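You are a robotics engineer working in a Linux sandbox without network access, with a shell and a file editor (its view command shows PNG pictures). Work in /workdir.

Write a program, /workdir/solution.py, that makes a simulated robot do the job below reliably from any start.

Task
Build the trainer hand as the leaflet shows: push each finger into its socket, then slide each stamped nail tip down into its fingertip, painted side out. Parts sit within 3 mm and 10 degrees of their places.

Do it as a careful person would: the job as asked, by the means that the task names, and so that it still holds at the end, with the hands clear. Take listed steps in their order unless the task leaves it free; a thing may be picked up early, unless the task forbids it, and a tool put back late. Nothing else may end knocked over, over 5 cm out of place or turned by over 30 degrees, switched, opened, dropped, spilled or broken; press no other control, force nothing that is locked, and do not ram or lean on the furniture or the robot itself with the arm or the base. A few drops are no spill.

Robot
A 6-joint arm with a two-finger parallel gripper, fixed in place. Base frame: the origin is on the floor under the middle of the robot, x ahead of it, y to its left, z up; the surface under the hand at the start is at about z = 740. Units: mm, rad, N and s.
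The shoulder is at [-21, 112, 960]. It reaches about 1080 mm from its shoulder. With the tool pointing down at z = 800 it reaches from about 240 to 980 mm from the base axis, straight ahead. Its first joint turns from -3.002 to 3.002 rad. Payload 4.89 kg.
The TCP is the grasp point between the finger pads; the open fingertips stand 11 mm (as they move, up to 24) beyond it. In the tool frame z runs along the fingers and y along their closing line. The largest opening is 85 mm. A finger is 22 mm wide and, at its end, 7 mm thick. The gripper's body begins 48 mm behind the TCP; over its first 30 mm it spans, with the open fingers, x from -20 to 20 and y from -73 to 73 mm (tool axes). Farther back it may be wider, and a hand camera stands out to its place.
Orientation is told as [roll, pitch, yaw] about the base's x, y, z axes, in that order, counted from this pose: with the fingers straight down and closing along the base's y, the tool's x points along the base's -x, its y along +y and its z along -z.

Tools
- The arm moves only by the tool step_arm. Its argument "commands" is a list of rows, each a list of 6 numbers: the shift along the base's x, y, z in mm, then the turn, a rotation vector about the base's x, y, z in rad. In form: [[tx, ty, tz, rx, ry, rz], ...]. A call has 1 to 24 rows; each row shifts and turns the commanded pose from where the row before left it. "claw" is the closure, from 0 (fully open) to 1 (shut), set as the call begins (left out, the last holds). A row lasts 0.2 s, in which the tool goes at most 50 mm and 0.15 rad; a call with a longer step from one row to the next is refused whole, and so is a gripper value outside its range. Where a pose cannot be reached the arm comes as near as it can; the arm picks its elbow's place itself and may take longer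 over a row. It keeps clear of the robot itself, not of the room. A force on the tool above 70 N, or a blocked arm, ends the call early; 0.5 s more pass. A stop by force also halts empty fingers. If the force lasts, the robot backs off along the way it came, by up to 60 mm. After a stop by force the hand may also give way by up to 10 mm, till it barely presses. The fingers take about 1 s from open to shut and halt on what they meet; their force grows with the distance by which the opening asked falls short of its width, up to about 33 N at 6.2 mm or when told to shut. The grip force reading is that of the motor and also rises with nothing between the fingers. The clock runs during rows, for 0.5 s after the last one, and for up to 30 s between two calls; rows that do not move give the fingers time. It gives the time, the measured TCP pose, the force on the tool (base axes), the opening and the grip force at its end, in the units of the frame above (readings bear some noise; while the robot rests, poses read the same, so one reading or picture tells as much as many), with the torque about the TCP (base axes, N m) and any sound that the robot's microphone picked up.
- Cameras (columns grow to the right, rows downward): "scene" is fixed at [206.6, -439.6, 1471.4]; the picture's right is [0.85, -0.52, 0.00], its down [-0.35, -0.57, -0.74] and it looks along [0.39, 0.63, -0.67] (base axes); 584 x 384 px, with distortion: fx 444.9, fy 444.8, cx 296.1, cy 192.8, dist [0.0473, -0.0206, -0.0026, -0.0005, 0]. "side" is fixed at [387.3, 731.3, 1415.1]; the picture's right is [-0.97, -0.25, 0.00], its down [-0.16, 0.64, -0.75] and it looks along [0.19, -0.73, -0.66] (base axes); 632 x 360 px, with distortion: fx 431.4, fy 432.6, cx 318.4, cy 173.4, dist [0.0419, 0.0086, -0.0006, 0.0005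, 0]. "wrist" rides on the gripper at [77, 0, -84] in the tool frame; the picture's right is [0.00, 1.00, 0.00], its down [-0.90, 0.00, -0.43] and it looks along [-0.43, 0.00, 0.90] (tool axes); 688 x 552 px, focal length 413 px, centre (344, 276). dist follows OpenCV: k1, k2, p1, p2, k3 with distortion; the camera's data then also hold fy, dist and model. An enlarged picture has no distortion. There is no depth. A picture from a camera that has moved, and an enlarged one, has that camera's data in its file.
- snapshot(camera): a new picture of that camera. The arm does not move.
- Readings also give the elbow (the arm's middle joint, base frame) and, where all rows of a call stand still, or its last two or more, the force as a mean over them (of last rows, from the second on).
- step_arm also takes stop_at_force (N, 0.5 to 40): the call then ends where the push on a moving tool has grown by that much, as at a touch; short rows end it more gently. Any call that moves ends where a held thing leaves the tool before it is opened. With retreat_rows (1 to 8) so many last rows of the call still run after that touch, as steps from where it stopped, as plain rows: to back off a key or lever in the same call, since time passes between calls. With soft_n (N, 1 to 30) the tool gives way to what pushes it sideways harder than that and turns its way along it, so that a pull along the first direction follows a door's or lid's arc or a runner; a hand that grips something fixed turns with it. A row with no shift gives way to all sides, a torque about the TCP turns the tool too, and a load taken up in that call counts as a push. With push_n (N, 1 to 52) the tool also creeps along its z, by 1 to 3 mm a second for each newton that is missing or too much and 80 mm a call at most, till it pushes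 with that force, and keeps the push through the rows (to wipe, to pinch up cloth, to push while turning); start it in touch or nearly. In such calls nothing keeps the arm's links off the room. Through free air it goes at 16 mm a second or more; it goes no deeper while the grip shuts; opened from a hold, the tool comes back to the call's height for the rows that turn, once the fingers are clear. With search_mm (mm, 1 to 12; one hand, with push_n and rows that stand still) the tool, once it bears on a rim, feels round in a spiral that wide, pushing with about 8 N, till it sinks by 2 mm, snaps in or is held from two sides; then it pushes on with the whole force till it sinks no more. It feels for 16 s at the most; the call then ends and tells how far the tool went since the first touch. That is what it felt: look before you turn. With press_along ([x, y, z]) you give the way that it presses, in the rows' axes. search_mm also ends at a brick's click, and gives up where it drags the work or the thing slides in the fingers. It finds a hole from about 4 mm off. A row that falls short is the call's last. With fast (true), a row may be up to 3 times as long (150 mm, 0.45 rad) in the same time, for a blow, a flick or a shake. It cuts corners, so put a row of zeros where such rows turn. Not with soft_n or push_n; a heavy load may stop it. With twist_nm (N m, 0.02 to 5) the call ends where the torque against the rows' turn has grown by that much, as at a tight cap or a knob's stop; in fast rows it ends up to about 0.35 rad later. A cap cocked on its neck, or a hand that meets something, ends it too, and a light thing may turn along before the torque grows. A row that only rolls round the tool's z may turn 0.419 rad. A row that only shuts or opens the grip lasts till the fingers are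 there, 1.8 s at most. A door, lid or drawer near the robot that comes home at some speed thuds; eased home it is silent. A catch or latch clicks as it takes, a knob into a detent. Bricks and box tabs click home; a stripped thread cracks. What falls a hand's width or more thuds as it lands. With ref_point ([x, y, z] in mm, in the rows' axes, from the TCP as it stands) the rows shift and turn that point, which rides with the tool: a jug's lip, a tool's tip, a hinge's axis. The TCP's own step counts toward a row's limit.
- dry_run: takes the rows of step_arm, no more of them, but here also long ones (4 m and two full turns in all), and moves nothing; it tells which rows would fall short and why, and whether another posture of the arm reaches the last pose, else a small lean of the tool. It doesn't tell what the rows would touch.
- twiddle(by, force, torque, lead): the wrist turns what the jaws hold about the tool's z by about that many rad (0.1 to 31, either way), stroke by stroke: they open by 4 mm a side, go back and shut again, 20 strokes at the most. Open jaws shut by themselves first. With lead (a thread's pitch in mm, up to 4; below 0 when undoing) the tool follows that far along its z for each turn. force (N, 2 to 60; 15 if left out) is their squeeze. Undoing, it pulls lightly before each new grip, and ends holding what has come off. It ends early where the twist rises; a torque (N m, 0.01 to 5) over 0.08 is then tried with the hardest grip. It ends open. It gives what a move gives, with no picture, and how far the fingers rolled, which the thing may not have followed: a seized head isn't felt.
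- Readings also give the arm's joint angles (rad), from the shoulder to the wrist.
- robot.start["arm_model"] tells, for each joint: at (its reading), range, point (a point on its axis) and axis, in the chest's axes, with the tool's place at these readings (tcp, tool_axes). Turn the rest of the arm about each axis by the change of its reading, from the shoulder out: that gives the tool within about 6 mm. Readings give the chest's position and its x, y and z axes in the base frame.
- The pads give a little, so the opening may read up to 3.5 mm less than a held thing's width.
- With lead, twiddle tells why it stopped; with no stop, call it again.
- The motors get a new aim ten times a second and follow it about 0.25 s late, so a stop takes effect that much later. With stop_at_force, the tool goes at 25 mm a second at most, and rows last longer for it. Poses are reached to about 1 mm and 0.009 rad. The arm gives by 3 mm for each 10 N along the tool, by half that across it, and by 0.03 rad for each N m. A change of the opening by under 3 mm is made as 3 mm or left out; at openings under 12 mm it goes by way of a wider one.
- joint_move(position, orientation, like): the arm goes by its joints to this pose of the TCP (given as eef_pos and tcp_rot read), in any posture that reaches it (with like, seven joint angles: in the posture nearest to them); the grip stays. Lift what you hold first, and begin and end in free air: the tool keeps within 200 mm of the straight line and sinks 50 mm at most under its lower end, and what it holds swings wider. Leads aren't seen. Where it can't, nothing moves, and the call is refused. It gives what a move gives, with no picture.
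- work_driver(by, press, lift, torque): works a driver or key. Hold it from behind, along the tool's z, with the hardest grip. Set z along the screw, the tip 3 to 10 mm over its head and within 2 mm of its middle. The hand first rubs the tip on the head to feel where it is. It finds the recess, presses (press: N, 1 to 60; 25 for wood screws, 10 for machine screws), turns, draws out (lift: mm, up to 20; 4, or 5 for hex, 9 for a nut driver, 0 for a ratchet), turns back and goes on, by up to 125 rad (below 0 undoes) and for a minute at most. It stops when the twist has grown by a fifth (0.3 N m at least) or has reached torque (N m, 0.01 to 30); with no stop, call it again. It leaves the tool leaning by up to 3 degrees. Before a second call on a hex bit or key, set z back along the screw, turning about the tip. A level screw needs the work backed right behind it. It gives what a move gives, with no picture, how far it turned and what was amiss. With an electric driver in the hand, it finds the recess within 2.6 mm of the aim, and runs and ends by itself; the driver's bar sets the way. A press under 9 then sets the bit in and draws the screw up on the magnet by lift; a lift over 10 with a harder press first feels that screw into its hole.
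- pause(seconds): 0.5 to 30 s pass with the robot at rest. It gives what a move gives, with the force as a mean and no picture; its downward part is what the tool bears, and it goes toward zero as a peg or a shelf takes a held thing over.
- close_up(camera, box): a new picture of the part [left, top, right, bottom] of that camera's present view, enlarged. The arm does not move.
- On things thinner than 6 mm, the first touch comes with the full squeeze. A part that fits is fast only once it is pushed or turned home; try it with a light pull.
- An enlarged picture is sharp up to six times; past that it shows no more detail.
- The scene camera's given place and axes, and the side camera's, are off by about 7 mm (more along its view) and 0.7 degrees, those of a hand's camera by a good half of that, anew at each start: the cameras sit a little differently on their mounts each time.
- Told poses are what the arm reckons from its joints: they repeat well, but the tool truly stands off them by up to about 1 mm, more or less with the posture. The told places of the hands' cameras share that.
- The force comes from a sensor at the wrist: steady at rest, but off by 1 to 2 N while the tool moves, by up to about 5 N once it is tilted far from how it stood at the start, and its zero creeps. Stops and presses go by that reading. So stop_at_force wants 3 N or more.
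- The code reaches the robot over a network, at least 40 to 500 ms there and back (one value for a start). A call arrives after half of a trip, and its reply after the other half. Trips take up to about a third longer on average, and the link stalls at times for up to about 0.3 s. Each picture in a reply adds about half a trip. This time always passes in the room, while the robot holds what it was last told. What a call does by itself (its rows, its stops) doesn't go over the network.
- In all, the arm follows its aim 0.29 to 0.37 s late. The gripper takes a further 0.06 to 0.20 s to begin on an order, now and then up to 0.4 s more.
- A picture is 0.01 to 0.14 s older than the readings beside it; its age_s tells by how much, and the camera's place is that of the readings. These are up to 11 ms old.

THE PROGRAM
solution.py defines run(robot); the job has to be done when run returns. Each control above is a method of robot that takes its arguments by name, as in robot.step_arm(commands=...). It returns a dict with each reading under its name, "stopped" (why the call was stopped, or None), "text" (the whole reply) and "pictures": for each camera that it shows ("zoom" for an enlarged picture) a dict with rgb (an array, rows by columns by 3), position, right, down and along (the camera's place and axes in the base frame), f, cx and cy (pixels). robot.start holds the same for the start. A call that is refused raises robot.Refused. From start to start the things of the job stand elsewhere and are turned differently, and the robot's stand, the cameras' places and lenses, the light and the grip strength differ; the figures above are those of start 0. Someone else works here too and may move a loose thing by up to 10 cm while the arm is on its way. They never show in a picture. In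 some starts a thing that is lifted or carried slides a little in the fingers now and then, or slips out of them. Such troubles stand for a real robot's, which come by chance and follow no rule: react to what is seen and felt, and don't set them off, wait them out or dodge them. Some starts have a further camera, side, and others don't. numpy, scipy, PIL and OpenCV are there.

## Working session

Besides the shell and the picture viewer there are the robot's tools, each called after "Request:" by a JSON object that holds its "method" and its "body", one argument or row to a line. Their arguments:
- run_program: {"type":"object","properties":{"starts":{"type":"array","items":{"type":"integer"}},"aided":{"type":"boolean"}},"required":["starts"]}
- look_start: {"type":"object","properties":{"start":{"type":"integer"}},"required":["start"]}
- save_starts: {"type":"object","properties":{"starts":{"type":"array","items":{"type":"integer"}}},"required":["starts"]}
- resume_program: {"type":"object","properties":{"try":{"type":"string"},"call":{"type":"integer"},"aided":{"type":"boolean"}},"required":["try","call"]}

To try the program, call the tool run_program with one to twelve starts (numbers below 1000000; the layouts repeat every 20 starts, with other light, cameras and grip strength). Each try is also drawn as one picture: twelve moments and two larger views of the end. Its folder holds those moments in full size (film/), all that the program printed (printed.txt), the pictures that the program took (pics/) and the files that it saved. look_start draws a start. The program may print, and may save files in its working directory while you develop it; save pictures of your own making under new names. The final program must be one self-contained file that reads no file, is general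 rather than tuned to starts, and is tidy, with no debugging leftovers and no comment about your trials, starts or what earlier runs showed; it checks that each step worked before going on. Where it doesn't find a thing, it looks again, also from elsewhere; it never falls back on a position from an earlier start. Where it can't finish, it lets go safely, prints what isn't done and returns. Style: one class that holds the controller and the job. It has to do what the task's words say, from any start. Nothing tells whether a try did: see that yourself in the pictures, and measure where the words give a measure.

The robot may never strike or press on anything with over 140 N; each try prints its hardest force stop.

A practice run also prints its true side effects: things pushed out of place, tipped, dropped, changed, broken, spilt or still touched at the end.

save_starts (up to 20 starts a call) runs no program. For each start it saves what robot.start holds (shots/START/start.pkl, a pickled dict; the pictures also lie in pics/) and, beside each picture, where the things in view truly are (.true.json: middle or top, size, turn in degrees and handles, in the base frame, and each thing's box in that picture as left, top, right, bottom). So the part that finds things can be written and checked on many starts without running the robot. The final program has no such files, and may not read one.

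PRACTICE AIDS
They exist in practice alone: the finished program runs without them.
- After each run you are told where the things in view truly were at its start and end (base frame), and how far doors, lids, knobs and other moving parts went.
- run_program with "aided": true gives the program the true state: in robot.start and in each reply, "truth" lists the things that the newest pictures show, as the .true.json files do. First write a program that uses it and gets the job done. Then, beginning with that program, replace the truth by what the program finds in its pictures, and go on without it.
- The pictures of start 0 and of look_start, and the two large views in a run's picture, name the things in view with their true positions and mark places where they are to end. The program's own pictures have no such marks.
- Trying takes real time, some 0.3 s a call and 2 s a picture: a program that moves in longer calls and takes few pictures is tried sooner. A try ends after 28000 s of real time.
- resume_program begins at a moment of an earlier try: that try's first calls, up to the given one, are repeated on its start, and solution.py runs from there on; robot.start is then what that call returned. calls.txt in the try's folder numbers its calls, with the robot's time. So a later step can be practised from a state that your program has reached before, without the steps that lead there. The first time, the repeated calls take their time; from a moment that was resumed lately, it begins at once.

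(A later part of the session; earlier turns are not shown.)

```bash
cd /workdir && sed -n 1,470p src/b_job.py
```

```text
def skin(view):
    return (view.red > .07) & (view.yellow > -.15) & (view.light > 22)


def odd_colour(view, surfaces, unseen):
    """The pixels whose colour is unlike that of the surface there: one of these, topmost first, or the table."""
    colour = np.clip(np.dstack([view.red, view.yellow, view.light / 500]) * 100 + 128, 0, 255).astype(np.uint8)
    size = min(201, int(36 * view.focal / (view.pose[2, 3] - surfaces[0][1][2, 3])) | 1)
    odd, rest = ~unseen & (view.light > 12), ~unseen
    for mask in [covered(view, [surface]) for surface in surfaces] + [rest]:
        own, rest = rest & mask, rest & ~mask
        if own.any():
            filled = np.where(own[..., None], colour, np.median(colour[own], axis=0).astype(np.uint8))
            change = colour - cv2.medianBlur(filled, size).astype(float)
            shaded = change[..., 2] < -1.5
            alike = np.where(shaded, norm(change[..., :2], axis=2) < 25, norm(change, axis=2) < 7)
            odd &= ~(alike & (cv2.dilate(own.astype(np.uint8), None, iterations=2) > 0))
    return odd


def skin_at(view, shape, place):
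    """Whether skin shows where an upright finger at this pose would have it."""
    body = covered(view, [(model([box((-5, -4), (-5, 5), (shape.top - 35, shape.top - 18))]), place)])
    return body.any() and skin(view)[body].mean() > .7


def paint_at(view, place):
    """The nail tip whose paint shows where a tip at this pose would have it, or None."""
    face = covered(view, [(model([box((-1.5, -1), (-3.5, 3.5), (26, 33))]), place)])
    face &= ~covered(view, view.hand, 1)
    if face.sum() < 12:
        return None
    red, yellow = np.median(view.red[face]), np.percentile(view.yellow[face], 70)
    if red > .2 and np.median(view.yellow[face]) < -.6:
        return SWIRL
    if red < -.17:
        return PENGUIN
    return SNOWFLAKE if -.36 < yellow < -.1 else None


def patterned(view, place):
    """Whether a nail tip at this pose shows one of its painted patterns, and not its plain back."""
    face = covered(view, [(model([box((-.1, .1), (-4, 4), (13, 30))]), place)])
    return face.any() and np.ptp(np.percentile(view.yellow[face], (3, 97))) > .25


# ---------------------------------------------------------------- the robot and its job

TABLE_HEIGHT = 740                      # roughly; the board's height is measured
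FOCAL, PICTURE = 413, np.array([688, 552])
YAW_LIMIT, ARM_SKEW = 160, 12           # degrees; the wrist lies to the left of the arm's plane
OPENINGS, CLAWS = (0, 8.2, 17.2, 24.1, 38.3, 59.1, 77.2, 85.1), (1, .9, .8, .72, .55, .3, .1, 0)
REACH = 885                             # from the shoulder to the wrist
WORK_AREA = (340, 450)                  # how far from the board's middle parts are looked for
FENCE = model([box((410, 900), (-900, 900), (0, 900)), box((-900, 900), (-900, -580), (0, 900))])
GAP = 11                                # how much wider than a part the jaws open
REST, DOWN = [0] * 6, (0, 0, -1)
GOOD = .42                              # the least match of a model that is really there
TRIES = 6


class HandBuilder:
    """Drives the arm and builds the hand. A step that fails raises RuntimeError and is tried anew."""

    def __init__(self, robot):
        self.robot = robot
        self.shoulder = np.add(robot.start['chest position'], robot.start['arm_model']['point'][0])
        self.correction = np.eye(4)     # the wrist camera's true pose in its told one
        self.calibrated = False
        self.bias, self.pictures = np.zeros(3), 0   # the camera's told place less the arm's reading
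        self.tint = np.zeros(2)         # the table's redness and yellowness
        self.board = self.palm = None
        self.furniture = []             # (model, pose) of table and leaflet
        self.loose = []                 # parts that are yet to be fitted
        self.seated = {}                # (place, is a nail tip) -> (model, pose on the palm)
        self.held = None                # a part, with its pose in the tool frame as `grip`
        self.note(robot.start)

    # ------------------------------------------------------------ moving

    def note(self, reply):
        self.reply, self.opening = reply, reply['opening']
        self.tool = pose(Rotation.from_euler('xyz', reply['tcp_rot']).as_matrix(), reply['eef_pos'] + self.bias) @ HOME

    def step(self, rows, **options):
        """Runs rows of step_arm and tells why they were stopped, if so."""
        for first in range(0, len(rows), 24):
            self.note(self.robot.step_arm(commands=np.array(rows[first:first + 24], float).tolist(), **options))
            if self.reply['stopped']:
                break
        stopped, part = self.reply['stopped'], self.held
        if part and (self.opening < max(part.width / 2, part.width - 2.5) or 'left the tool' in str(stopped)):
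            self.held = None
            raise RuntimeError(f'the {part.shape.name} slipped out of the jaws')
        return stopped

    @staticmethod
    def path(poses, stride=45, swing=8):
        """Poses at short steps through the given ones. The yaw never goes by way of 180 degrees."""
        result = [poses[0]]
        for ends in zip(poses, poses[1:]):
            start, end = (np.r_[p[:3, 3], Rotation.from_matrix((p @ HOME)[:3, :3]).as_euler('ZYX', degrees=True)]
                          for p in ends)
            count = int(np.ceil(max(norm((end - start)[:3]) / stride, norm((end - start)[3:]) / swing)))
            result += [shift(*at[:3]) @ turn('ZYX', *at[3:]) @ HOME for at in np.linspace(start, end, count + 1)[1:]]
        return result

    def within_reach(self, tool):
        """The pose, drawn towards the robot as far as the arm's length asks."""
        wrist = apply(tool, (0, 0, -WRIST)) - self.shoulder
        share = np.sqrt(max(0, REACH ** 2 - wrist[2] ** 2)) / norm(wrist[:2])
        return shift(*wrist[:2] * min(0, share - 1)) @ tool

    def rows(self, targets, stride=45, swing=8):
        poses = [self.tool, *map(self.within_reach, self.path([self.tool, *targets], stride, swing)[1:])]
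        return [np.r_[b[:3, 3] - a[:3, 3], untwist(b @ inv(a))[3:]] for a, b in zip(poses, poses[1:])]

    def move(self, *targets, opening=None):
        """Goes straight through the poses and comes to rest."""
        options = {} if opening is None else {'claw': float(np.interp(opening, OPENINGS, CLAWS))}
        stopped = self.step(self.rows(targets) + [REST] * 2, **options)
        miss = untwist(inv(targets[-1]) @ self.tool)
        if norm(miss[:3]) > 5 or norm(miss[3:]) > .05:
            raise RuntimeError(f'the arm did not get there ({stopped})')

    def ease(self, target):
        """Goes slowly to the pose, and back again if it meets something."""
        start = self.tool
        if self.step(self.rows([target], 20) + [REST] * 2, stop_at_force=9):
            self.move(start)
            raise RuntimeError('something is in the way')

    def set_jaws(self, opening):
        self.step([REST], claw=float(np.interp(opening, OPENINGS, CLAWS)))
        self.step([REST])

    def feel(self, way, strides, force):
        """Advances along `way` by these steps until the force rises. Tells whether it did."""
        return bool(self.step([np.r_[np.multiply(way, stride), 0, 0, 0] for stride in strides], stop_at_force=force))

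    def things(self, without=None):
        """All that is known to stand about, as (model, pose) pairs."""
        things = self.furniture + [(part.shape, part.pose) for part in self.loose if part is not without]
        if self.board is not None:
            things.append((BOARD, self.board))
        return things + self.hand()

    def hand(self):
        return [] if self.palm is None else [(PALM, self.palm), *carried(self.palm, self.seated.values())]

    def load(self):
        return [(self.held.shape, self.held.grip)] if self.held else []

    def room(self, tool, opening, things, load=()):
        """The gap that the gripper would have at this pose. The arm has to keep 8 mm more."""
        fence = [] if self.board is None else [(FENCE, self.board)]
        return min(clearance(carried(tool, [*gripper(round(opening)), (CAMERA, np.eye(4)), *load]), things),
                   clearance(arm(tool, self.shoulder), things + fence, 33) - 8)

    def route(self, target, opening):
        """Up as far as needed, across, and down to the target."""
        things = self.things()
        for lift in range(0, 400, 15):
            height = max(self.tool[2, 3], target[2, 3]) + lift
            above = [shift(z=height - end[2, 3]) @ end for end in (self.tool, target)]
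            across = [self.within_reach(at) for at in self.path(above, 30, 15)]
            if all(self.room(at, opening, things, self.load()) > 14 for at in across):
                return [*above, target]
        raise RuntimeError('there is no clear way')

    def travel(self, target, opening=None, gently=True):
        """Goes clear of everything to the target. The jaws take the new opening on the way."""
        up, above, _ = self.route(target, max(self.opening, opening or 0))
        if opening is not None and opening > self.opening + 3 and self.room(self.tool, opening, self.things()) < 10:
            self.move(self.within_reach(up))
        if gently and above[2, 3] > target[2, 3] + 5:
            self.move(up, self.within_reach(above), opening=opening)
            self.ease(target)
        else:
            self.move(up, above, target, opening=opening)

    def reachable(self, *targets):
        if not all(np.allclose(self.within_reach(target), target) for target in targets):
            return False
        above = shift(z=max(0, targets[0][2, 3] + 150 - self.tool[2, 3])) @ self.tool
        rows = self.rows([above, shift(z=150) @ targets[0], *targets], 1000, 45)
        try:
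            return 'row' not in str(self.robot.dry_run(commands=np.array(rows).tolist()).get('would fall short'))
        except self.robot.Refused:
            return False

    # ------------------------------------------------------------ seeing

    def picture(self, points=None, margin=0):
        """A wrist picture, enlarged about the points if there are any."""
        if points is None:
            picture = self.robot.snapshot(camera='wrist')['pictures']['wrist']
        else:
            seen = apply(inv(self.tool @ MOUNT @ self.correction), np.reshape(points, (-1, 3)))
            pixels = seen[:, :2] / seen[:, 2:] * FOCAL + PICTURE / 2
            size = np.ptp(pixels, axis=0) + 2 * margin * FOCAL / seen[:, 2].min()
            half = PICTURE / 2 * np.clip((size / PICTURE).max(), 1 / 6, 1)
            middle = np.clip((pixels.min(0) + pixels.max(0)) / 2, half, PICTURE - half)
            picture = self.robot.close_up(camera='wrist', box=[*(middle - half).tolist(), *(middle + half).tolist()])
            picture = picture['pictures']['zoom']
        view = make_view(picture, self.correction, self.opening, self.tint)
        self.pictures += 1
        self.bias = self.bias + (view.tool[:3, 3] - self.tool[:3, 3]) / self.pictures
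        self.tool = view.tool
        return view

    def look(self, target, back, up, half=None, yaw=0, aside=0):
        """Looks down at the target from so far back, up and to the left of it; from higher if that is safer."""
        things = self.things()
        for rise in range(0, 400, 25):
            eye = shift(*target) @ turn('z', yaw) @ shift(-back, aside, up + rise)
            tool = self.within_reach(eye @ HOME @ shift(*-MOUNT[:3, 3]))
            if self.room(tool, 85, things, self.load()) > 18:
                break
        self.travel(tool, None if self.held else 85, gently=False)
        if half is None:
            return self.picture()
        return self.picture(apply(shift(*target) @ turn('z', yaw), [(0, -half, 0), (0, half, 0)]))

    def board_yaw(self):
        return heading(self.board[:, 0])

    def board_in(self, view, height):
        """The largest blue patch as a level pose, and whether that is the whole board."""
        clear = ~covered(view, view.hand, 6)
        patches = blobs(clear & (view.yellow < np.median(view.yellow[clear]) - .3) & (view.light > 25))
        if not patches or len(patches[0]) < 2000:
            return None, False
        pixels = np.vstack([patch for patch in patches if len(patch) > len(patches[0]) / 6])
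        guess, width, length = rectangle(on_plane(view, pixels, height))
        if abs(length - 2 * BOARD_HALF[1]) > 90 or abs(width - 2 * BOARD_HALF[0]) > 40:
            return guess, False
        if not self.calibrated:
            height = view.pose[2, 3] - (view.pose[2, 3] - height) * 2 * BOARD_HALF[1] / length
            guess = rectangle(on_plane(view, pixels, height))[0]
        found = fit_pose([view], BOARD, guess, (3, 3, 0 if self.calibrated else 4, 0, 0, .01), (12, 5, 3))
        return found.pose, found.match > GOOD

    def find_board(self):
        """Finds the blue board and returns a picture of all of it."""
        spots = [] if self.board is None else [self.board[:2, 3]]
        height = self.board[2, 3] if self.calibrated else TABLE_HEIGHT + BOARD_THICKNESS
        self.move(self.within_reach(shift(z=max(0, height + 380 - self.tool[2, 3])) @ self.tool))
        for spot in spots + [(620, 50), (620, 300), (620, -150), (800, 0), (450, 0)]:
            for _ in range(3):
                view = self.look((*spot, height), 100, 490)
                if not self.calibrated:
                    self.aim_by_pads(view)
                board, whole = self.board_in(view, height)
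                if board is None:
                    break
                if whole and norm(board[:2, 3] - spot) < 40:
                    self.board = board
                    return view
                spot = board[:2, 3]
        raise RuntimeError('the board is not to be seen')

    def find_furniture(self, view):
        """Takes the table's tint, and finds the leaflet that leans behind the board."""
        table = self.board @ shift(z=-BOARD_THICKNESS)
        strip = covered(view, [(model([box((-160, -95), (-300, 300), (-1, 0))]), table)])
        tint = np.array([np.median(view.red[strip]), np.median(view.yellow[strip])])
        self.tint, view.red, view.yellow = self.tint + tint, view.red - tint[0], view.yellow - tint[1]
        self.furniture = [(model([box((-900, 900), (-1200, 1200), (-60, 0))]), table)]
        behind = covered(view, [(model([box((92, 290), (-450, 450), (-1, 0))]), table)]) & ~covered(view, view.hand, 3)
        patches = [patch for patch in blobs(behind & (view.yellow < -.1), 5) if len(patch) > 450]
        if patches:
            foot = on_plane(view, cv2.convexHull(np.vstack(patches).astype(np.int32)), table[2, 3])
            up = table[:3, :3] @ (135, 0, 265)
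            self.furniture.append((model([solid(np.vstack([foot, foot + up, foot + up * (2, 2, 0)]))]), np.eye(4)))

    def find_palm(self, view):
        """Finds the palm by its black base, in a picture from high above."""
        height = self.board[2, 3]
        clear = ~covered(view, view.hand + self.furniture[1:], 5)
        dark = clear & (view.light < .5 * np.median(view.light)) & (abs(view.red) < .12) & (view.yellow > -.5)
        for patch in blobs(dark)[:3]:
            mask = np.zeros(dark.shape, np.uint8)
            mask[patch[:, 1], patch[:, 0]] = 1
            outline = on_plane(view, np.argwhere(mask > cv2.erode(mask, None))[:, ::-1], height + 12)
            base = shift(z=height) @ base_along(outline)
            guesses = [base @ turn('z', yaw) @ shift(y=-5) for yaw in (0, 180)]
            if self.seated:
                guesses = [max(guesses, key=lambda guess: guess[:, 0] @ self.palm[:, 0])]
            found = best(fit_pose([view], PALM, guess, (4, 4, 0 if self.calibrated else 2, 0, 0, .04), (12, 5, 2.5),
                                  riders=self.seated.values()) for guess in guesses)
            if found.match > GOOD - .1:
                self.palm = found.pose
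                return
        raise RuntimeError('the palm is not to be seen')

    def aim_by_pads(self, view):
        """Finds roughly how the camera sits on its mount, from where the pads show."""
        def fit(offset):
            guess = inv(MOUNT) @ shift(z=offset) @ MOUNT
            found = fit_edges([(view, JAW, [])] * 2,
                              lambda values: [inv(MOUNT @ guess @ twist(values)) @ jaw for jaw in jaw_poses(view.opening)],
                              [3.5] * 3 + [.005] * 3, (11, 4, 1.5, .8))
            found.pose = guess @ twist(found.values)
            return found

        self.correction = best(fit(offset) for offset in range(-15, 16, 3)).pose
        view.pose = view.told @ self.correction

    def aim_camera(self, pad_views, palm_views):
        """Finds just how the camera sits on its mount, from the pads and from the palm seen from several sides."""
        jaws = [(view, jaw) for view in pad_views for jaw in jaw_poses(view.opening)]
        items = [(view, JAW, []) for view, _ in jaws] + [(view, PALM, carried(inv(view.pose), view.hand))
                                                         for view in palm_views]

        def palm(values):
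            return self.palm @ twist([*values[6:9], 0, 0, values[9]])

        def placing(values):
            correction = self.correction @ twist(values[:6])
            return ([inv(MOUNT @ correction) @ jaw for _, jaw in jaws]
                    + [inv(view.told @ correction) @ palm(values) for view in palm_views])

        for reaches in [(6, 3, 1.5), (2, 1, .5, .5)]:
            found = fit_edges(items, placing, [1] * 3 + [.005] * 3 + [1, 1, 1, .01], reaches)
            self.palm, self.correction = palm(found.values), self.correction @ twist(found.values[:6])
        for view in [*pad_views, *palm_views]:
            view.pose = view.told @ self.correction
        if found.match < GOOD + .15:
            raise RuntimeError('the wrist camera cannot be calibrated')

    def look_at_hand(self):
        return self.look(apply(self.palm, (0, 12, 115)), 130, 250, 105, heading(self.palm[:, 0]))

    def calibrate(self, overview):
        """Looks at the palm from three sides, to calibrate the camera and to measure the board's height."""
        top, yaw = apply(self.palm, (0, 10, 60)), self.board_yaw()
        views = [self.look(top, 45, 240, 105, yaw + side) for side in (-90, 90)] + [self.look_at_hand()]
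        self.palm = fit_pose(views, PALM, self.palm, (3, 3, 3, 0, 0, .02), (12, 5, 3)).pose
        self.set_jaws(20)
        pads = self.picture(apply(self.tool, list(product((-11, 11), (-17, 17), (-14, 23)))), 3)
        self.aim_camera([overview, pads], views)
        self.board = fit_pose([overview, *views], BOARD, self.board, (2, 2, 2, 0, 0, .004), (8, 3, 1), self.hand()).pose
        self.calibrated = True
        return views[-1]

    def measure_palm(self):
        view = self.look_at_hand()
        found = fit_pose([view], PALM, self.palm, (2, 2, .3, 0, 0, .02), (8, 3, 1.5, .8),
                         carried(view.tool, self.load()), riders=self.seated.values())
        if found.match < GOOD:
            raise RuntimeError('the palm does not look as it should')
        self.palm = found.pose
        return view

    def check_hand(self, view):
        """Notes which parts sit in their places. One that stands proud counts as loose."""
        known, self.seated = self.seated, {}
        for place, shape in JOB:
            key = place, shape.nail
            if shape.nail and (place, False) not in self.seated:
                continue
            seat = self.palm @ known[key][1] if key in known else self.seat_of(place, shape)
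            others = [(PALM, self.palm), *carried(view.tool, self.load()),
                      *carried(self.palm, [thing for other, thing in {**known, **self.seated}.items() if other != key])]
            found = best(fit_pose([view], shape, shift(z=rise) @ seat, (.3, .5, 1.5, 0, 0, .04), (4, 1.5, .8), others)
                         for rise in (0, 5, 10))
            shows = paint_at(view, found.pose) is shape if shape.nail else skin_at(view, shape, found.pose)
            if shows and found.match > GOOD:
                if found.pose[2, 3] - self.seat_of(place, shape)[2, 3] < 2:
                    self.seated[key] = shape, inv(self.palm) @ seat
                else:
                    self.loose.append(Record(shape=shape, pose=found.pose, upright=True))

    def missing(self, kinds):
        """Those of these kinds of which a part is neither fitted nor found."""
        found = [part.shape for part in self.loose] + [shape for shape, _ in (*self.seated.values(), *self.load())]
        return [kind for kind in kinds if sum(shape is kind for shape in found) < sum(shape is kind for _, shape in JOB)]

    def standing_finger(self, views, hole, shapes):
        """The finger that stands in this hole of the rack, with its pose, or None."""
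        foot, others = self.board @ shift(*hole[:2]), self.things()
        if not skin_at(views[0], THUMB, foot):
            return None

        def fit(shape, yaw):
            return fit_pose(views, shape, foot @ turn('z', yaw), (.8, .8, .8, 0, 0, .17), (3, 1.2), others)

        shape = best(fit(shape, yaw) for shape in shapes for yaw in (-30, 30, 90, 180)).shape
        found = best(fit(shape, yaw) for yaw in range(0, 360, 24))
        found = fit_pose(views, shape, found.pose, (.5, .5, .5, 0, 0, .08), (1.5, .8), others)
        return Record(shape=shape, pose=found.pose, upright=True) if found.match > GOOD else None

    def survey_fingers(self):
        middle, yaw = apply(self.board, (-20, 200, 55)), self.board_yaw()
        views = [self.look(middle, 150, 250, 125, yaw), self.look(middle, 30, 260, 125, yaw)]
        for hole in HOLES:
            part = self.missing(FINGERS) and self.standing_finger(views, hole, self.missing(FINGERS))
            if part:
                self.loose.append(part)

    def look_at_nails(self):
        return self.look(apply(self.board, (-22, -195, 20)), 190, 210, 110, self.board_yaw())

    def standing_nail(self, view, slot, likely):
        """The nail tip that stands in this slot of the rack, or None. One that shows its back is the likely one."""
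        place = self.board @ shift(*slot[:2])
        found = best(fit_pose([view], SWIRL, shift(z=rise) @ place, (.3, .6, .6, 0, .03, 0), (2.5, 1), self.things())
                     for rise in (0, 3, 6))
        paint = patterned(view, found.pose) and paint_at(view, found.pose)
        if found.match < (GOOD - .1 if paint else GOOD + .05) or not (paint or likely):
            return None
        place = shift(z=max(0, found.pose[2, 3] - place[2, 3] - .7)) @ place @ turn('z', 0 if paint else 180)
        return Record(shape=paint or likely, pose=place, upright=True)

    def survey_nails(self):
        view = self.look_at_nails()
        parts = [self.standing_nail(view, slot, None) for slot in SLOTS]
        self.loose += filter(None, parts)
        for slot in [slot for slot, part in zip(SLOTS, parts) if not part]:
            self.loose += filter(None, [self.standing_nail(view, slot, kind) for kind in self.missing(NAILS)[:1]])

    def surfaces(self):
        """What a part may lie on besides the table, topmost first: the palm's base, the racks and the board."""
        return [(model(PALM.solids[:1]), self.palm)] + [(model([body]), self.board) for body in BOARD.solids[::-1]]

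    def support_under(self, point):
        """The height of the level surface at this spot."""
        for shape, place in self.surfaces():
            top = shape.solids[0].corners[:, 2].max()
            if (shape.solids[0].planes @ (*apply(inv(place), point)[:2], top - 1, 1)).max() < 0:
                return place[2, 3] + top
        return self.board[2, 3] - BOARD_THICKNESS

    def stray_patches(self, view, nail, others):
        """The level poses of the patches that may be a lying nail tip, or finger, the likeliest first."""
        unseen = covered(view, standing_out(others, self.board[2, 3] + 20) + view.hand, 2)
        mask = odd_colour(view, self.surfaces(), unseen) if nail else skin(view) & ~unseen
        least, usual, most = ((6, 16), (13, 34), (26, 48)) if nail else ((9, 15), (21, 55), (45, 115))
        patches = [rectangle(on_plane(view, pixels, self.board[2, 3] + (0 if nail else 8))) for pixels in blobs(mask, 5, 30)]
        patches.sort(key=lambda patch: norm(np.log(np.add(patch[1:], 1) / usual)))
        return [place for place, *sides in patches
                if np.less(least, sides).all() and np.less(sides, most).all()
                and (abs((inv(self.board) @ place)[:2, 3]) < WORK_AREA).all()]

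    def lying_part(self, near, shapes, others):
        """Looks closely at a part of one of these shapes that lies near a point. Returns it, or None."""
        nail, yaw = shapes[0].nail, self.board_yaw()
        behind = apply(inv(self.board), near)[0] > 0
        views = [self.look(near, -10 if behind else 25, 230, 60 if nail else 85, yaw)]
        patches = [patch for patch in self.stray_patches(views[0], nail, others) if norm(patch[:3, 3] - near) < 45]
        if not patches:
            return None
        axis = patches[0] @ turn('z', 90)
        middle = axis[:3, 3]
        aside = 90 * np.sign(apply(inv(self.palm), middle)[1])
        views.append(self.look(middle, -10 if behind else 80, 220, 45 if nail else 70, yaw, aside))
        floors = {self.support_under(middle + (x, y, 0)) for x, y in polygon(14 if nail else 30, 8)}
        stances = [(floor, 0) for floor in floors]
        if len(floors) > 1:
            stances += [((min(floors) + max(floors)) / 2, slope) for slope in (-30, -17, 17, 30)]

        def fit(shape, guess, spread, reaches):
            return fit_pose(views, shape, guess, spread, reaches, others, (0, 0, shape.top / 2))

        found = best(fit(shape, shift(z=floor + shape.half[0] - middle[2]) @ axis @ turn('ZYZ', way, 90 + slope, roll)
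                         @ shift(z=-shape.waist), (2.5, 2.5, 4, .09, .09, 0), (12, 4, 1.5, .8))
                     for shape, (floor, slope), way, roll in product(
```

```bash
cd /workdir && sed -n 470,920p src/b_job.py
```

```text
                     for shape, (floor, slope), way, roll in product(
                         shapes[:1] if nail else shapes, stances, (0, 180), [0] if nail else (0, 90, 180, 270)))
        if nail:
            paint = patterned(views[0], found.pose) and paint_at(views[0], found.pose)
            if paint:
                found.shape = paint
            else:
                found.pose = found.pose @ shift(NAIL_THICKNESS * .6) @ turn('z', 180)
        found = fit(found.shape, found.pose, (1, 1, 1, .03, .03, 0 if nail else .1), (3, 1.5, .8))
        if found.match > GOOD + .05 and any(found.shape is shape for shape in shapes):
            return Record(shape=found.shape, pose=found.pose, upright=False)
        return None

    def survey_strays(self, overview):
        """Searches the table, from one place after another, for the parts that are not in their racks."""
        examined = []
        for eye in [None, (-50, -120), (-50, 180), (-260, -120), (-260, 180), (90, -150), (90, 150), (-100, 360), (-100, -330)]:
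            if not self.missing(FINGERS + NAILS):
                return
            view = self.look(apply(self.board, (*eye, 0)), 0, 400, yaw=self.board_yaw()) if eye else overview
            for kinds in (FINGERS, NAILS):
                for patch in self.stray_patches(view, kinds is NAILS, self.things())[:3]:
                    if self.missing(kinds) and all(norm(patch[:3, 3] - spot) > 6 for spot in examined):
                        examined.append(patch[:3, 3])
                        part = self.lying_part(patch[:3, 3], self.missing(kinds), self.things())
                        self.loose += [part] if part else []

    def survey_hand(self):
        """Finds the board and the palm afresh, and returns the overview. Loose parts go with the board."""
        before = self.board
        overview = self.find_board()
        self.find_furniture(overview)
        for part in self.loose:
            part.pose = self.board @ inv(before) @ part.pose
        self.find_palm(overview)
        self.check_hand(self.measure_palm() if self.calibrated else self.calibrate(overview))
        return overview

    def survey_parts(self, overview):
        """Finds the parts that are not fitted yet."""
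        if self.missing(NAILS):
            self.survey_nails()
        if self.missing(FINGERS):
            self.survey_fingers()
        self.survey_strays(overview)

    # ------------------------------------------------------------ taking and placing

    def grasp(self, part, tool, width):
        """Moves the open jaws in along their length, shuts them on the part and checks its width.

        A nail tip that is taken by its rim would shoot out of the full squeeze, and gets a light one.
        """
        way, by_rim = tool[:3, 2], part.shape.nail and not part.upright
        self.move(shift(*way * -((tool[:3, 3] - self.tool[:3, 3]) @ way)) @ tool)
        distance = (tool[:3, 3] - self.tool[:3, 3]) @ way
        count = int(np.ceil(distance / 4))
        strides = [(distance - 6) / count] * count + [.6] * 10 if by_rim else [distance / count] * count
        if self.feel(way, strides, 3.5 if by_rim else 5) and (tool[:3, 3] - self.tool[:3, 3]) @ way > 3.5:
            self.move(shift(*way * -distance) @ self.tool)
            raise RuntimeError(f'the jaws met something on their way to the {part.shape.name}')
        self.set_jaws(width - 3.5 if by_rim else 0)
        self.loose = [other for other in self.loose if other is not part]
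        if abs(self.opening - width) > (2 if by_rim else min(4, .45 * width)):
            self.set_jaws(min(85, max(self.opening, width) + 10))
            self.move(shift(*way * -distance) @ self.tool)
            raise RuntimeError(f'the jaws missed the {part.shape.name}')
        actual, part.grip = inv(self.tool) @ part.pose, inv(tool) @ part.pose
        part.grip[[0, 2], 3] = actual[[0, 2], 3]
        part.width, part.down, part.setbacks, self.held = self.opening, -tool[2, :3], 0, part

    def check_grip(self, view):
        """Measures how the part sits between the pads, where it may have sunk or turned."""
        part, pads = self.held, shift(z=fingertip(self.opening) - 8)
        item, eye = [(view, part.shape, carried(inv(view.pose), view.hand))], inv(view.pose) @ view.tool

        def fit(sunk, angle, spread, reaches):
            def grip(values):
                return shift(*sunk * part.down) @ pads @ twist(values) @ turn('y', angle) @ inv(pads) @ part.grip

            found = fit_edges(item, lambda values: [eye @ grip(values)], spread, reaches)
            found.grip, found.worth = grip(found.values), found.match - abs(sunk) / 500 - abs(angle) / 300
            return found

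        found = fit(0, 0, (.5, .1, .5, .003, .01, .01), (2, 1, .6))
        slid = max((fit(sunk, angle, (1, .1, 1.5, .003, .04, .01), (6, 2.5, 1, .6))
                    for sunk, angle in product(range(0, 16, 3), range(-40, 41, 8))), key=lambda fit: fit.worth)
        found = slid if slid.worth > found.match + .1 else found
        if found.match < GOOD - .05:
            raise RuntimeError(f'the {part.shape.name} does not sit in the jaws as it should')
        part.grip = found.grip

    def off_seat(self, seat):
        return (self.tool @ self.held.grip)[:3, 3] - seat[:3, 3]

    def enter(self, seat, depth, least=5):
        """Lowers the held part into a hole of this depth. Tells whether it went in by `least` or more."""
        part = self.held
        home = seat @ inv(part.grip)
        if self.room(shift(z=4) @ home, self.opening + GAP, self.things()) < -1:
            return False
        self.ease(shift(z=depth + 11) @ home)
        for count, height in enumerate((7, 4, 2), 1):
            error = self.off_seat(seat)
            self.step([np.r_[-error[:2] / count, depth + height - error[2], 0, 0, 0], REST])
        fine = .7 if part.shape.nail else 1.8
        for aside in [(0, 0), (fine, 0), (-fine, 0), (0, 2.2), (0, -2.2)]:
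            if any(aside):
                self.step([np.r_[seat[:3, :3] @ (*aside, depth + 2) - self.off_seat(seat), 0, 0, 0], REST])
            self.feel(DOWN, [1] * 6 + [2] * 5 + [.7] * 9, least + 1)
            if self.off_seat(seat)[2] < depth - least:
                return True
            self.step([[0, 0, depth + 3 - self.off_seat(seat)[2], 0, 0, 0]])
        return False

    def push_home(self, seat):
        for force in (8, 12):
            self.feel(DOWN, [.6] * int(min(24, max(0, self.off_seat(seat)[2]) / .6 + 12)), force)
            if self.off_seat(seat)[2] < 1:
                break

    def release(self, gap=GAP):
        """Opens the jaws a little, draws them off the part, and returns it."""
        part, self.held = self.held, None
        part.pose = self.tool @ part.grip
        self.set_jaws(min(85, self.opening + gap))
        self.move(self.tool @ shift(z=-part.shape.held_length - 15))
        return part

    def within_limit(self, *tools):
        """Whether the last joint, which makes up for the turn of the first, stays off its ends."""
        for tool in tools:
            bearing, yaw = heading(apply(tool, (0, 0, -WRIST)) - self.shoulder), wrap(heading(tool[:, 1]) - 90)
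            if abs(bearing - ARM_SKEW - yaw) > YAW_LIMIT or abs(yaw) > 172:
                return False
        return True

    def grasp_from_above(self, shape, place, seat, things):
        """The best grasp of an upright part: the tool's pose in the part's frame, its room both where the
        part is and at its seat, and its worth. The camera is best on the outer side, where no taller
        finger hides the seat.
        """
        width = 2 * shape.half[0]
        outer = -90 if apply(inv(self.palm), seat[:3, 3])[1] > 25 else 90
        choices = []
        for side, offset in product((outer, -outer), (0, 2, 4, -2, -4)):
            tool = shift(z=shape.top - shape.held_length + fingertip(width)) @ turn('z', side) @ HOME @ shift(offset)
            room = min(self.room(at @ tool, width + GAP, things) if self.within_limit(at @ tool) else -10
                       for at in (place, seat))
            choices.append(Record(tool=tool, room=room, worth=min(room, 3.5) - (side != outer) - abs(offset) / 10))
        return max(choices, key=lambda choice: choice.worth)

    def take_upright(self, part, seat):
        shape = part.shape
        grasp = self.grasp_from_above(shape, part.pose, seat, self.things(part))
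        if grasp.room < 1:
            raise RuntimeError(f'there is no room to take the {shape.name}')
        self.travel(shift(z=shape.held_length + 12) @ part.pose @ grasp.tool, 2 * shape.half[0] + GAP)
        view = self.picture(apply(part.pose, [(0, 0, shape.top), (0, 0, shape.top - 45)]), 14)
        spread = (.5, .7, .3, 0, .03, .02) if shape.nail else (.8, .8, .3, 0, 0, .06)
        found = fit_pose([view], shape, part.pose, spread, (3, 1.2, .6), self.things(part))
        if found.match < GOOD:
            raise RuntimeError(f'the {shape.name} is no longer where it was')
        lean = found.pose[:3, 2] * (shape.top - shape.held_length / 2)
        part.pose = shift(*found.pose[:3, 3] + lean * (1, 1, 0)) @ turn('z', heading(found.pose[:, 0]))
        self.grasp(part, part.pose @ grasp.tool, 2 * shape.half[0])
        self.move(shift(z=shape.depth + 20) @ self.tool)

    def plan_rack(self, part, grip, width):
        """The best free hole for a part that is held so, and the part's pose in it; or None."""
        shape, things = part.shape, self.things(part)
        seat = self.seat_of(*next(step for step in self.undone() + JOB if step[1] is shape))
        choices = []
        for hole, yaw in product(SLOTS if shape.nail else HOLES, range(0, 360, 180 if shape.nail else 30)):
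            place = self.board @ shift(*hole[:2]) @ turn('z', yaw)
            tool, taken = place @ inv(grip), [other.pose[:3, 3] for other in self.loose if other is not part]
            if (all(norm(foot - place[:3, 3]) > 10 for foot in taken) and self.within_limit(tool)
                    and clearance([(shape, shift(z=hole[2] + 1) @ place)], things) > 0):
                room = self.room(shift(z=4) @ tool, width + GAP, things)
                if room > 1:
                    worth = self.grasp_from_above(shape, place, seat, things).worth + 2 * tool[:3, 2] @ self.board[:3, 0]
                    choices.append(Record(hole=hole, pose=place, worth=worth + min(room, 2) + room / 100))
        return max(choices, key=lambda choice: choice.worth, default=None)

    def rack(self, spot):
        """Stands the held part in a hole of its rack and lets go of it. Tells whether it went in."""
        part = self.held
        self.travel(shift(z=spot.hole[2] + 30) @ spot.pose @ inv(part.grip))
        view = self.picture([apply(self.board, spot.hole), apply(self.tool @ part.grip, (0, 0, part.shape.top))], 30)
        self.check_grip(view)
        others = [thing for thing in self.things() if thing[0] is not BOARD] + carried(self.tool, self.load())
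        found = fit_pose([view], BOARD, self.board, (.7, .7, .3, 0, 0, 0), (3, 1.2), others)
        if found.match < GOOD:
            raise RuntimeError('the board is no longer where it was')
        seat = shift(*found.pose[:3, 3] - self.board[:3, 3]) @ spot.pose
        if not self.enter(seat, spot.hole[2], 3 if part.shape.nail else 5):
            return False
        if not part.shape.nail:
            self.push_home(seat)
        self.release()
        return True

    # ------------------------------------------------------------ standing a lying part up

    @staticmethod
    def axis_of(part):
        """A level frame at the middle of a lying part's body, with x towards its tip."""
        return shift(*apply(part.pose, (0, 0, part.shape.waist))) @ turn('z', heading(part.pose[:, 2]))

    def lying_grasp(self, part, along, yaw, pitch, aside=0):
        """A grasp of a lying part: the tool's pose, the jaws' width on it and round it, and their room.

        The pads stay just off the floor for a finger, and touch it for a nail tip.
        """
        shape, axis = part.shape, self.axis_of(part)
        endwise = yaw % 180 == 90
        width = shape.top if endwise else 2 * np.interp(abs(part.pose[2, 0]), (0, 1), shape.half)
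        opening = min(85, width + (7 if shape.nail else GAP))
        tool = axis @ shift(along) @ turn('ZY', yaw, pitch) @ HOME @ shift(aside, 0, 3 - fingertip(width))
        floor = max(axis[2, 3] - shape.half[0] - 3, self.support_under(axis[:3, 3]))
        lowest = apply(tool, [(x, 0, fingertip(width)) for x in (-11, 11)])[:, 2].min()
        tool = shift(z=floor + (-1.5 if shape.nail else .8) - lowest) @ tool
        things = standing_out(self.things(part), floor + 2)
        room = min(self.room(tool @ shift(z=-back), opening, things) for back in (0, 20, 40))
        return Record(tool=tool, width=width, opening=opening, room=min(room, self.room(shift(z=40) @ tool, width, things)))

    def propped_grasp(self, part):
        """The grasp of a nail tip that is propped on an edge, with the pads' corners reaching under its sides."""
        width, things = 2 * part.shape.half[1], self.things(part)
        axis = self.axis_of(part) @ turn('y', -np.degrees(np.arcsin(part.pose[2, 2])))
        for along, under in product((1, 0, -1, -2, -3), (4.6, 4)):
            tool = axis @ shift(along, 0, -under) @ turn('y', 62) @ HOME @ shift(11, 0, -fingertip(width))
            if min(self.room(tool @ shift(z=-back), width + 8, things) for back in (0, 20, 40)) > .7:
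                return Record(tool=tool, width=width, opening=width + 8)
        return None

    def slanted_grasp(self, part):
        """The grasp from which a turn of the wrist stands the part up, or None if there is no room for it."""
        grasp = self.propped_grasp(part) if part.shape.nail else self.lying_grasp(part, -5, 0, 45)
        if grasp and (part.shape.nail or grasp.room > 6) and self.within_limit(grasp.tool) and self.reachable(grasp.tool):
            return grasp
        return None

    def take_lying(self, part, grasp):
        self.travel(grasp.tool @ shift(z=-40), grasp.opening)
        view = self.picture(apply(part.pose, [(0, 0, 0), (0, 0, part.shape.top)]), 16)
        middle = self.axis_of(part)
        found = fit_edges([(view, part.shape, carried(inv(view.pose), self.things(part) + view.hand))],
                          lambda values: [inv(view.pose) @ middle @ twist([*values[:2], 0, 0, 0, values[2]])
                                          @ inv(middle) @ part.pose], (1, 1, .03), (3, 1.2, .8))
        if found.match < GOOD - .1:
            raise RuntimeError(f'the {part.shape.name} is no longer where it was')
        drift = shift(*middle[:3, :2] @ found.values[:2])
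        part.pose = drift @ part.pose
        self.grasp(part, drift @ grasp.tool, grasp.width)
        self.move(shift(z=45) @ self.tool)

    def laying_spots(self, shape):
        """Level frames at which to let go of a part, each with the frame in which it then comes to rest.

        A finger lies in front of the board. A nail tip tilts off the board's edge and stays propped on it.
        """
        if not shape.nail:
            return [[self.board @ shift(-150, y, shape.half[0] - BOARD_THICKNESS) @ turn('z', yaw)] * 2
                    for y, yaw in product((200, 60, -150), (90, -90, 45, -45))]
        half_x, half_y = BOARD_HALF
        edges = [self.board @ shift(x, y) @ turn('z', yaw) for x, y, yaw in
                 [(-half_x, -215, 0), (-half_x, 200, 0), (55, -half_y, 90), (-55, half_y, -90)]]
        middle = shift(-7.5, 0, shape.half[0])
        return [(edge @ middle, edge @ turn('y', -17) @ middle) for edge in edges]

    def plan_lay_out(self, part):
        """A grasp of a lying part, and the tool's pose for laying it down where a slanted grasp has room."""
        shape, axis, things = part.shape, self.axis_of(part), self.things(part)
        reach = shape.top - shape.waist - 10
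        ways = [] if shape.nail else list(product((0, reach, -reach), (0, 180), (0, 20, -20, 40, -40), [0]))
        if shape.top + GAP < 85:
            ways += product([shape.top / 2 - shape.waist], (90, -90), (0, 20, -20), (0, 5, -5))
        grasps = [(self.lying_grasp(part, *way), (abs(way[0]) + abs(way[2]) + abs(way[3])) / 15) for way in ways]
        grasps.sort(key=lambda pair: pair[1] - min(pair[0].room, 6))
        for (grasp, _), (spot, rest) in product(grasps, self.laying_spots(shape)):
            laid, tool = Record(shape=shape, pose=rest @ inv(axis) @ part.pose), spot @ inv(axis) @ grasp.tool
            if (grasp.room > 1.5 and self.within_limit(grasp.tool, tool)
                    and self.room(tool, grasp.opening, standing_out(things, spot[2, 3])) > 10
                    and self.reachable(grasp.tool, tool) and self.slanted_grasp(laid)):
                return grasp, tool
        raise RuntimeError(f'there is no room to take the {shape.name}')

    def lay_out(self, part):
        """Lays a part down again where the slanted grasp has room."""
        grasp, tool = self.plan_lay_out(part)
        self.take_lying(part, grasp)
        self.travel(shift(z=25) @ tool)
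        self.feel(DOWN, [4] * 4 + [.8] * 16, 4)
        self.loose.append(self.release())
        seen = self.lying_part(self.axis_of(part)[:3, 3], [part.shape], self.things(part))
        if not seen:
            raise RuntimeError(f'the {part.shape.name} is not where it was laid')
        part.pose = seen.pose

    def stand_up(self, part):
        """Stands a lying part in a free hole of its rack, from where it can be taken from above."""
        shape, grasp = part.shape, self.slanted_grasp(part)
        if not grasp:
            self.lay_out(part)
            grasp = self.slanted_grasp(part)
        spot = grasp and self.plan_rack(part, inv(grasp.tool) @ part.pose, grasp.width)
        if not spot:
            raise RuntimeError(f'there is no room to stand the {shape.name} up')
        self.take_lying(part, grasp)
        if not self.rack(spot):
            raise RuntimeError(f'the {shape.name} does not go into the rack')
        if shape.nail:
            part = self.standing_nail(self.look_at_nails(), spot.hole, shape)
        else:
            middle, yaw = apply(spot.pose, (0, 0, shape.top / 2)), self.board_yaw()
            self.loose.append(part)
            views = [self.look(middle, 110, 200, 65, yaw), self.look(middle, 10, 220, 50, yaw)]
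            self.loose.pop()
            part = self.standing_finger(views, spot.hole, [shape])
        if not part or part.shape is not shape:
            raise RuntimeError(f'the {shape.name} does not stand in the rack')
        self.loose.append(part)
        return part

    # ------------------------------------------------------------ the job

    def seat_of(self, place, shape):
        """The pose of a part that is home in this place."""
        if not shape.nail:
            return self.palm @ shift(*SOCKETS[place]) @ shift(z=-PEG)
        finger, on_palm = self.seated.get((place, False)) or (KINDS[place], shift(*SOCKETS[place]) @ shift(z=-PEG))
        return self.palm @ on_palm @ shift(SLOT_WALL - NAIL_THICKNESS / 2 - .15, 0, finger.top - SLOT_DEPTH)

    def sight_seat(self, view, place, shape):
        """Measures the socket, or the fingertip, that is about to take the held part."""
        load = carried(self.tool, self.load())
        if not shape.nail:
            found = fit_pose([view], PALM, self.palm, (1, 1, .3, 0, 0, .008), (4, 1.5, .6), load,
                             (0, 0, 100), self.seated.values())
            if found.match < GOOD:
                raise RuntimeError('the palm is no longer where it was')
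            self.palm = found.pose
            return
        finger, on_palm = self.seated[place, False]
        others = load + carried(self.palm, [thing for key, thing in self.seated.items() if key != (place, False)])
        found = fit_pose([view], finger, self.palm @ on_palm, (.7, .7, .2, 0, 0, .03), (2.5, 1, .5, .4), others)
        if found.match < GOOD - .05:
            raise RuntimeError(f'the {place} finger is no longer where it was')
        self.seated[place, False] = finger, inv(self.palm) @ found.pose

    def fit_part(self, place, shape):
        """Takes a part of this shape, pushes it home in its place, and checks that it sits there."""
        seat = self.seat_of(place, shape)
        if not self.held:
            parts = [part for part in self.loose if part.shape is shape]
            if not parts:
                raise RuntimeError(f'no {shape.name} is to be seen')
            self.take_upright(parts[0] if parts[0].upright else self.stand_up(parts[0]), seat)
        part = self.held
        self.travel(shift(z=shape.depth + (25 if shape.nail else 35)) @ seat @ inv(part.grip))
        view = self.picture([apply(seat, (0, 0, shape.depth)), apply(self.tool @ part.grip, (0, 0, shape.top))],
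                            11 if shape.nail else 18)
        self.check_grip(view)
        self.sight_seat(view, place, shape)
        seat = self.seat_of(place, shape)
        if not self.enter(seat, shape.depth):
            raise RuntimeError(f'the {shape.name} does not go in')
        self.push_home(seat)
        self.release()
        view = self.picture(apply(seat, [(0, 0, shape.depth), (0, 0, shape.top)]), 14)
        found = fit_pose([view], shape, seat, (.3, .2, 1.5, 0, .01, .04), (4, 1.5, .6), self.things())
        self.seated[place, shape.nail] = shape, inv(self.palm) @ seat
        if found.match < GOOD or abs(found.pose[2, 3] - seat[2, 3]) > 1.8:
            self.check_hand(self.look_at_hand())
        if (place, shape.nail) not in self.seated:
            raise RuntimeError(f'the {shape.name} does not sit in its place')

    def set_down(self):
        """Lays the held part down on a free spot in front of the board."""
        part, things = self.held, self.things()[1:]
        level_tool = turn('z', self.board_yaw()) @ HOME
        spots = [shift(*apply(self.board, (-150, y, 125))) @ level_tool for y in (60, -60, 180, -180)]
        self.travel(max(spots, key=lambda spot: self.room(shift(z=-110) @ spot, 85, things)))
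        self.feel(DOWN, [4] * 36, 4)
        self.release(2 * GAP)

    def recover(self):
        """Finds everything afresh. A part that is held upright gets a second chance before it goes back."""
        part = self.held
        if part:
            self.survey_hand()
            part.setbacks += 1
            if part.upright and part.setbacks < 2:
                return
            spot = part.setbacks < 3 and self.plan_rack(part, part.grip, part.width)
            if not (spot and self.rack(spot)):
                self.set_down()
        self.loose = []
        self.survey_parts(self.survey_hand())

    def undone(self):
        return [(place, shape) for place, shape in JOB if (place, shape.nail) not in self.seated]

    def run(self):
        setbacks, surveyed, finished = Counter(), False, False
        while not finished and setbacks['survey'] < TRIES:
            step = 'survey'
            try:
                if not surveyed:
                    self.recover()
                    surveyed = True
                steps = [(place, shape) for place, shape in self.undone() if setbacks[place, shape.nail] < TRIES
                         and (not shape.nail or (place, False) in self.seated)]
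                if steps:
                    step = steps[0][0], steps[0][1].nail
                    self.fit_part(*steps[0])
                    continue
                fitted = len(self.seated)
                self.check_hand(self.look_at_hand())
                if len(self.seated) < fitted:
                    raise RuntimeError('a part has left its place')
                finished = True
            except (RuntimeError, self.robot.Refused) as trouble:
                print(f'Setback: {trouble}')
                setbacks[step] += 1
                surveyed = False
        if self.held:
            self.feel(DOWN, [4] * 130, 4)
            self.set_jaws(min(85, self.opening + 20))
        self.step([[0, 0, 30, 0, 0, 0]] * 3)
        for place, shape in self.undone():
            print(f'Not done: the {shape.name} ({place})')


def run(robot):
    HandBuilder(robot).run()
```

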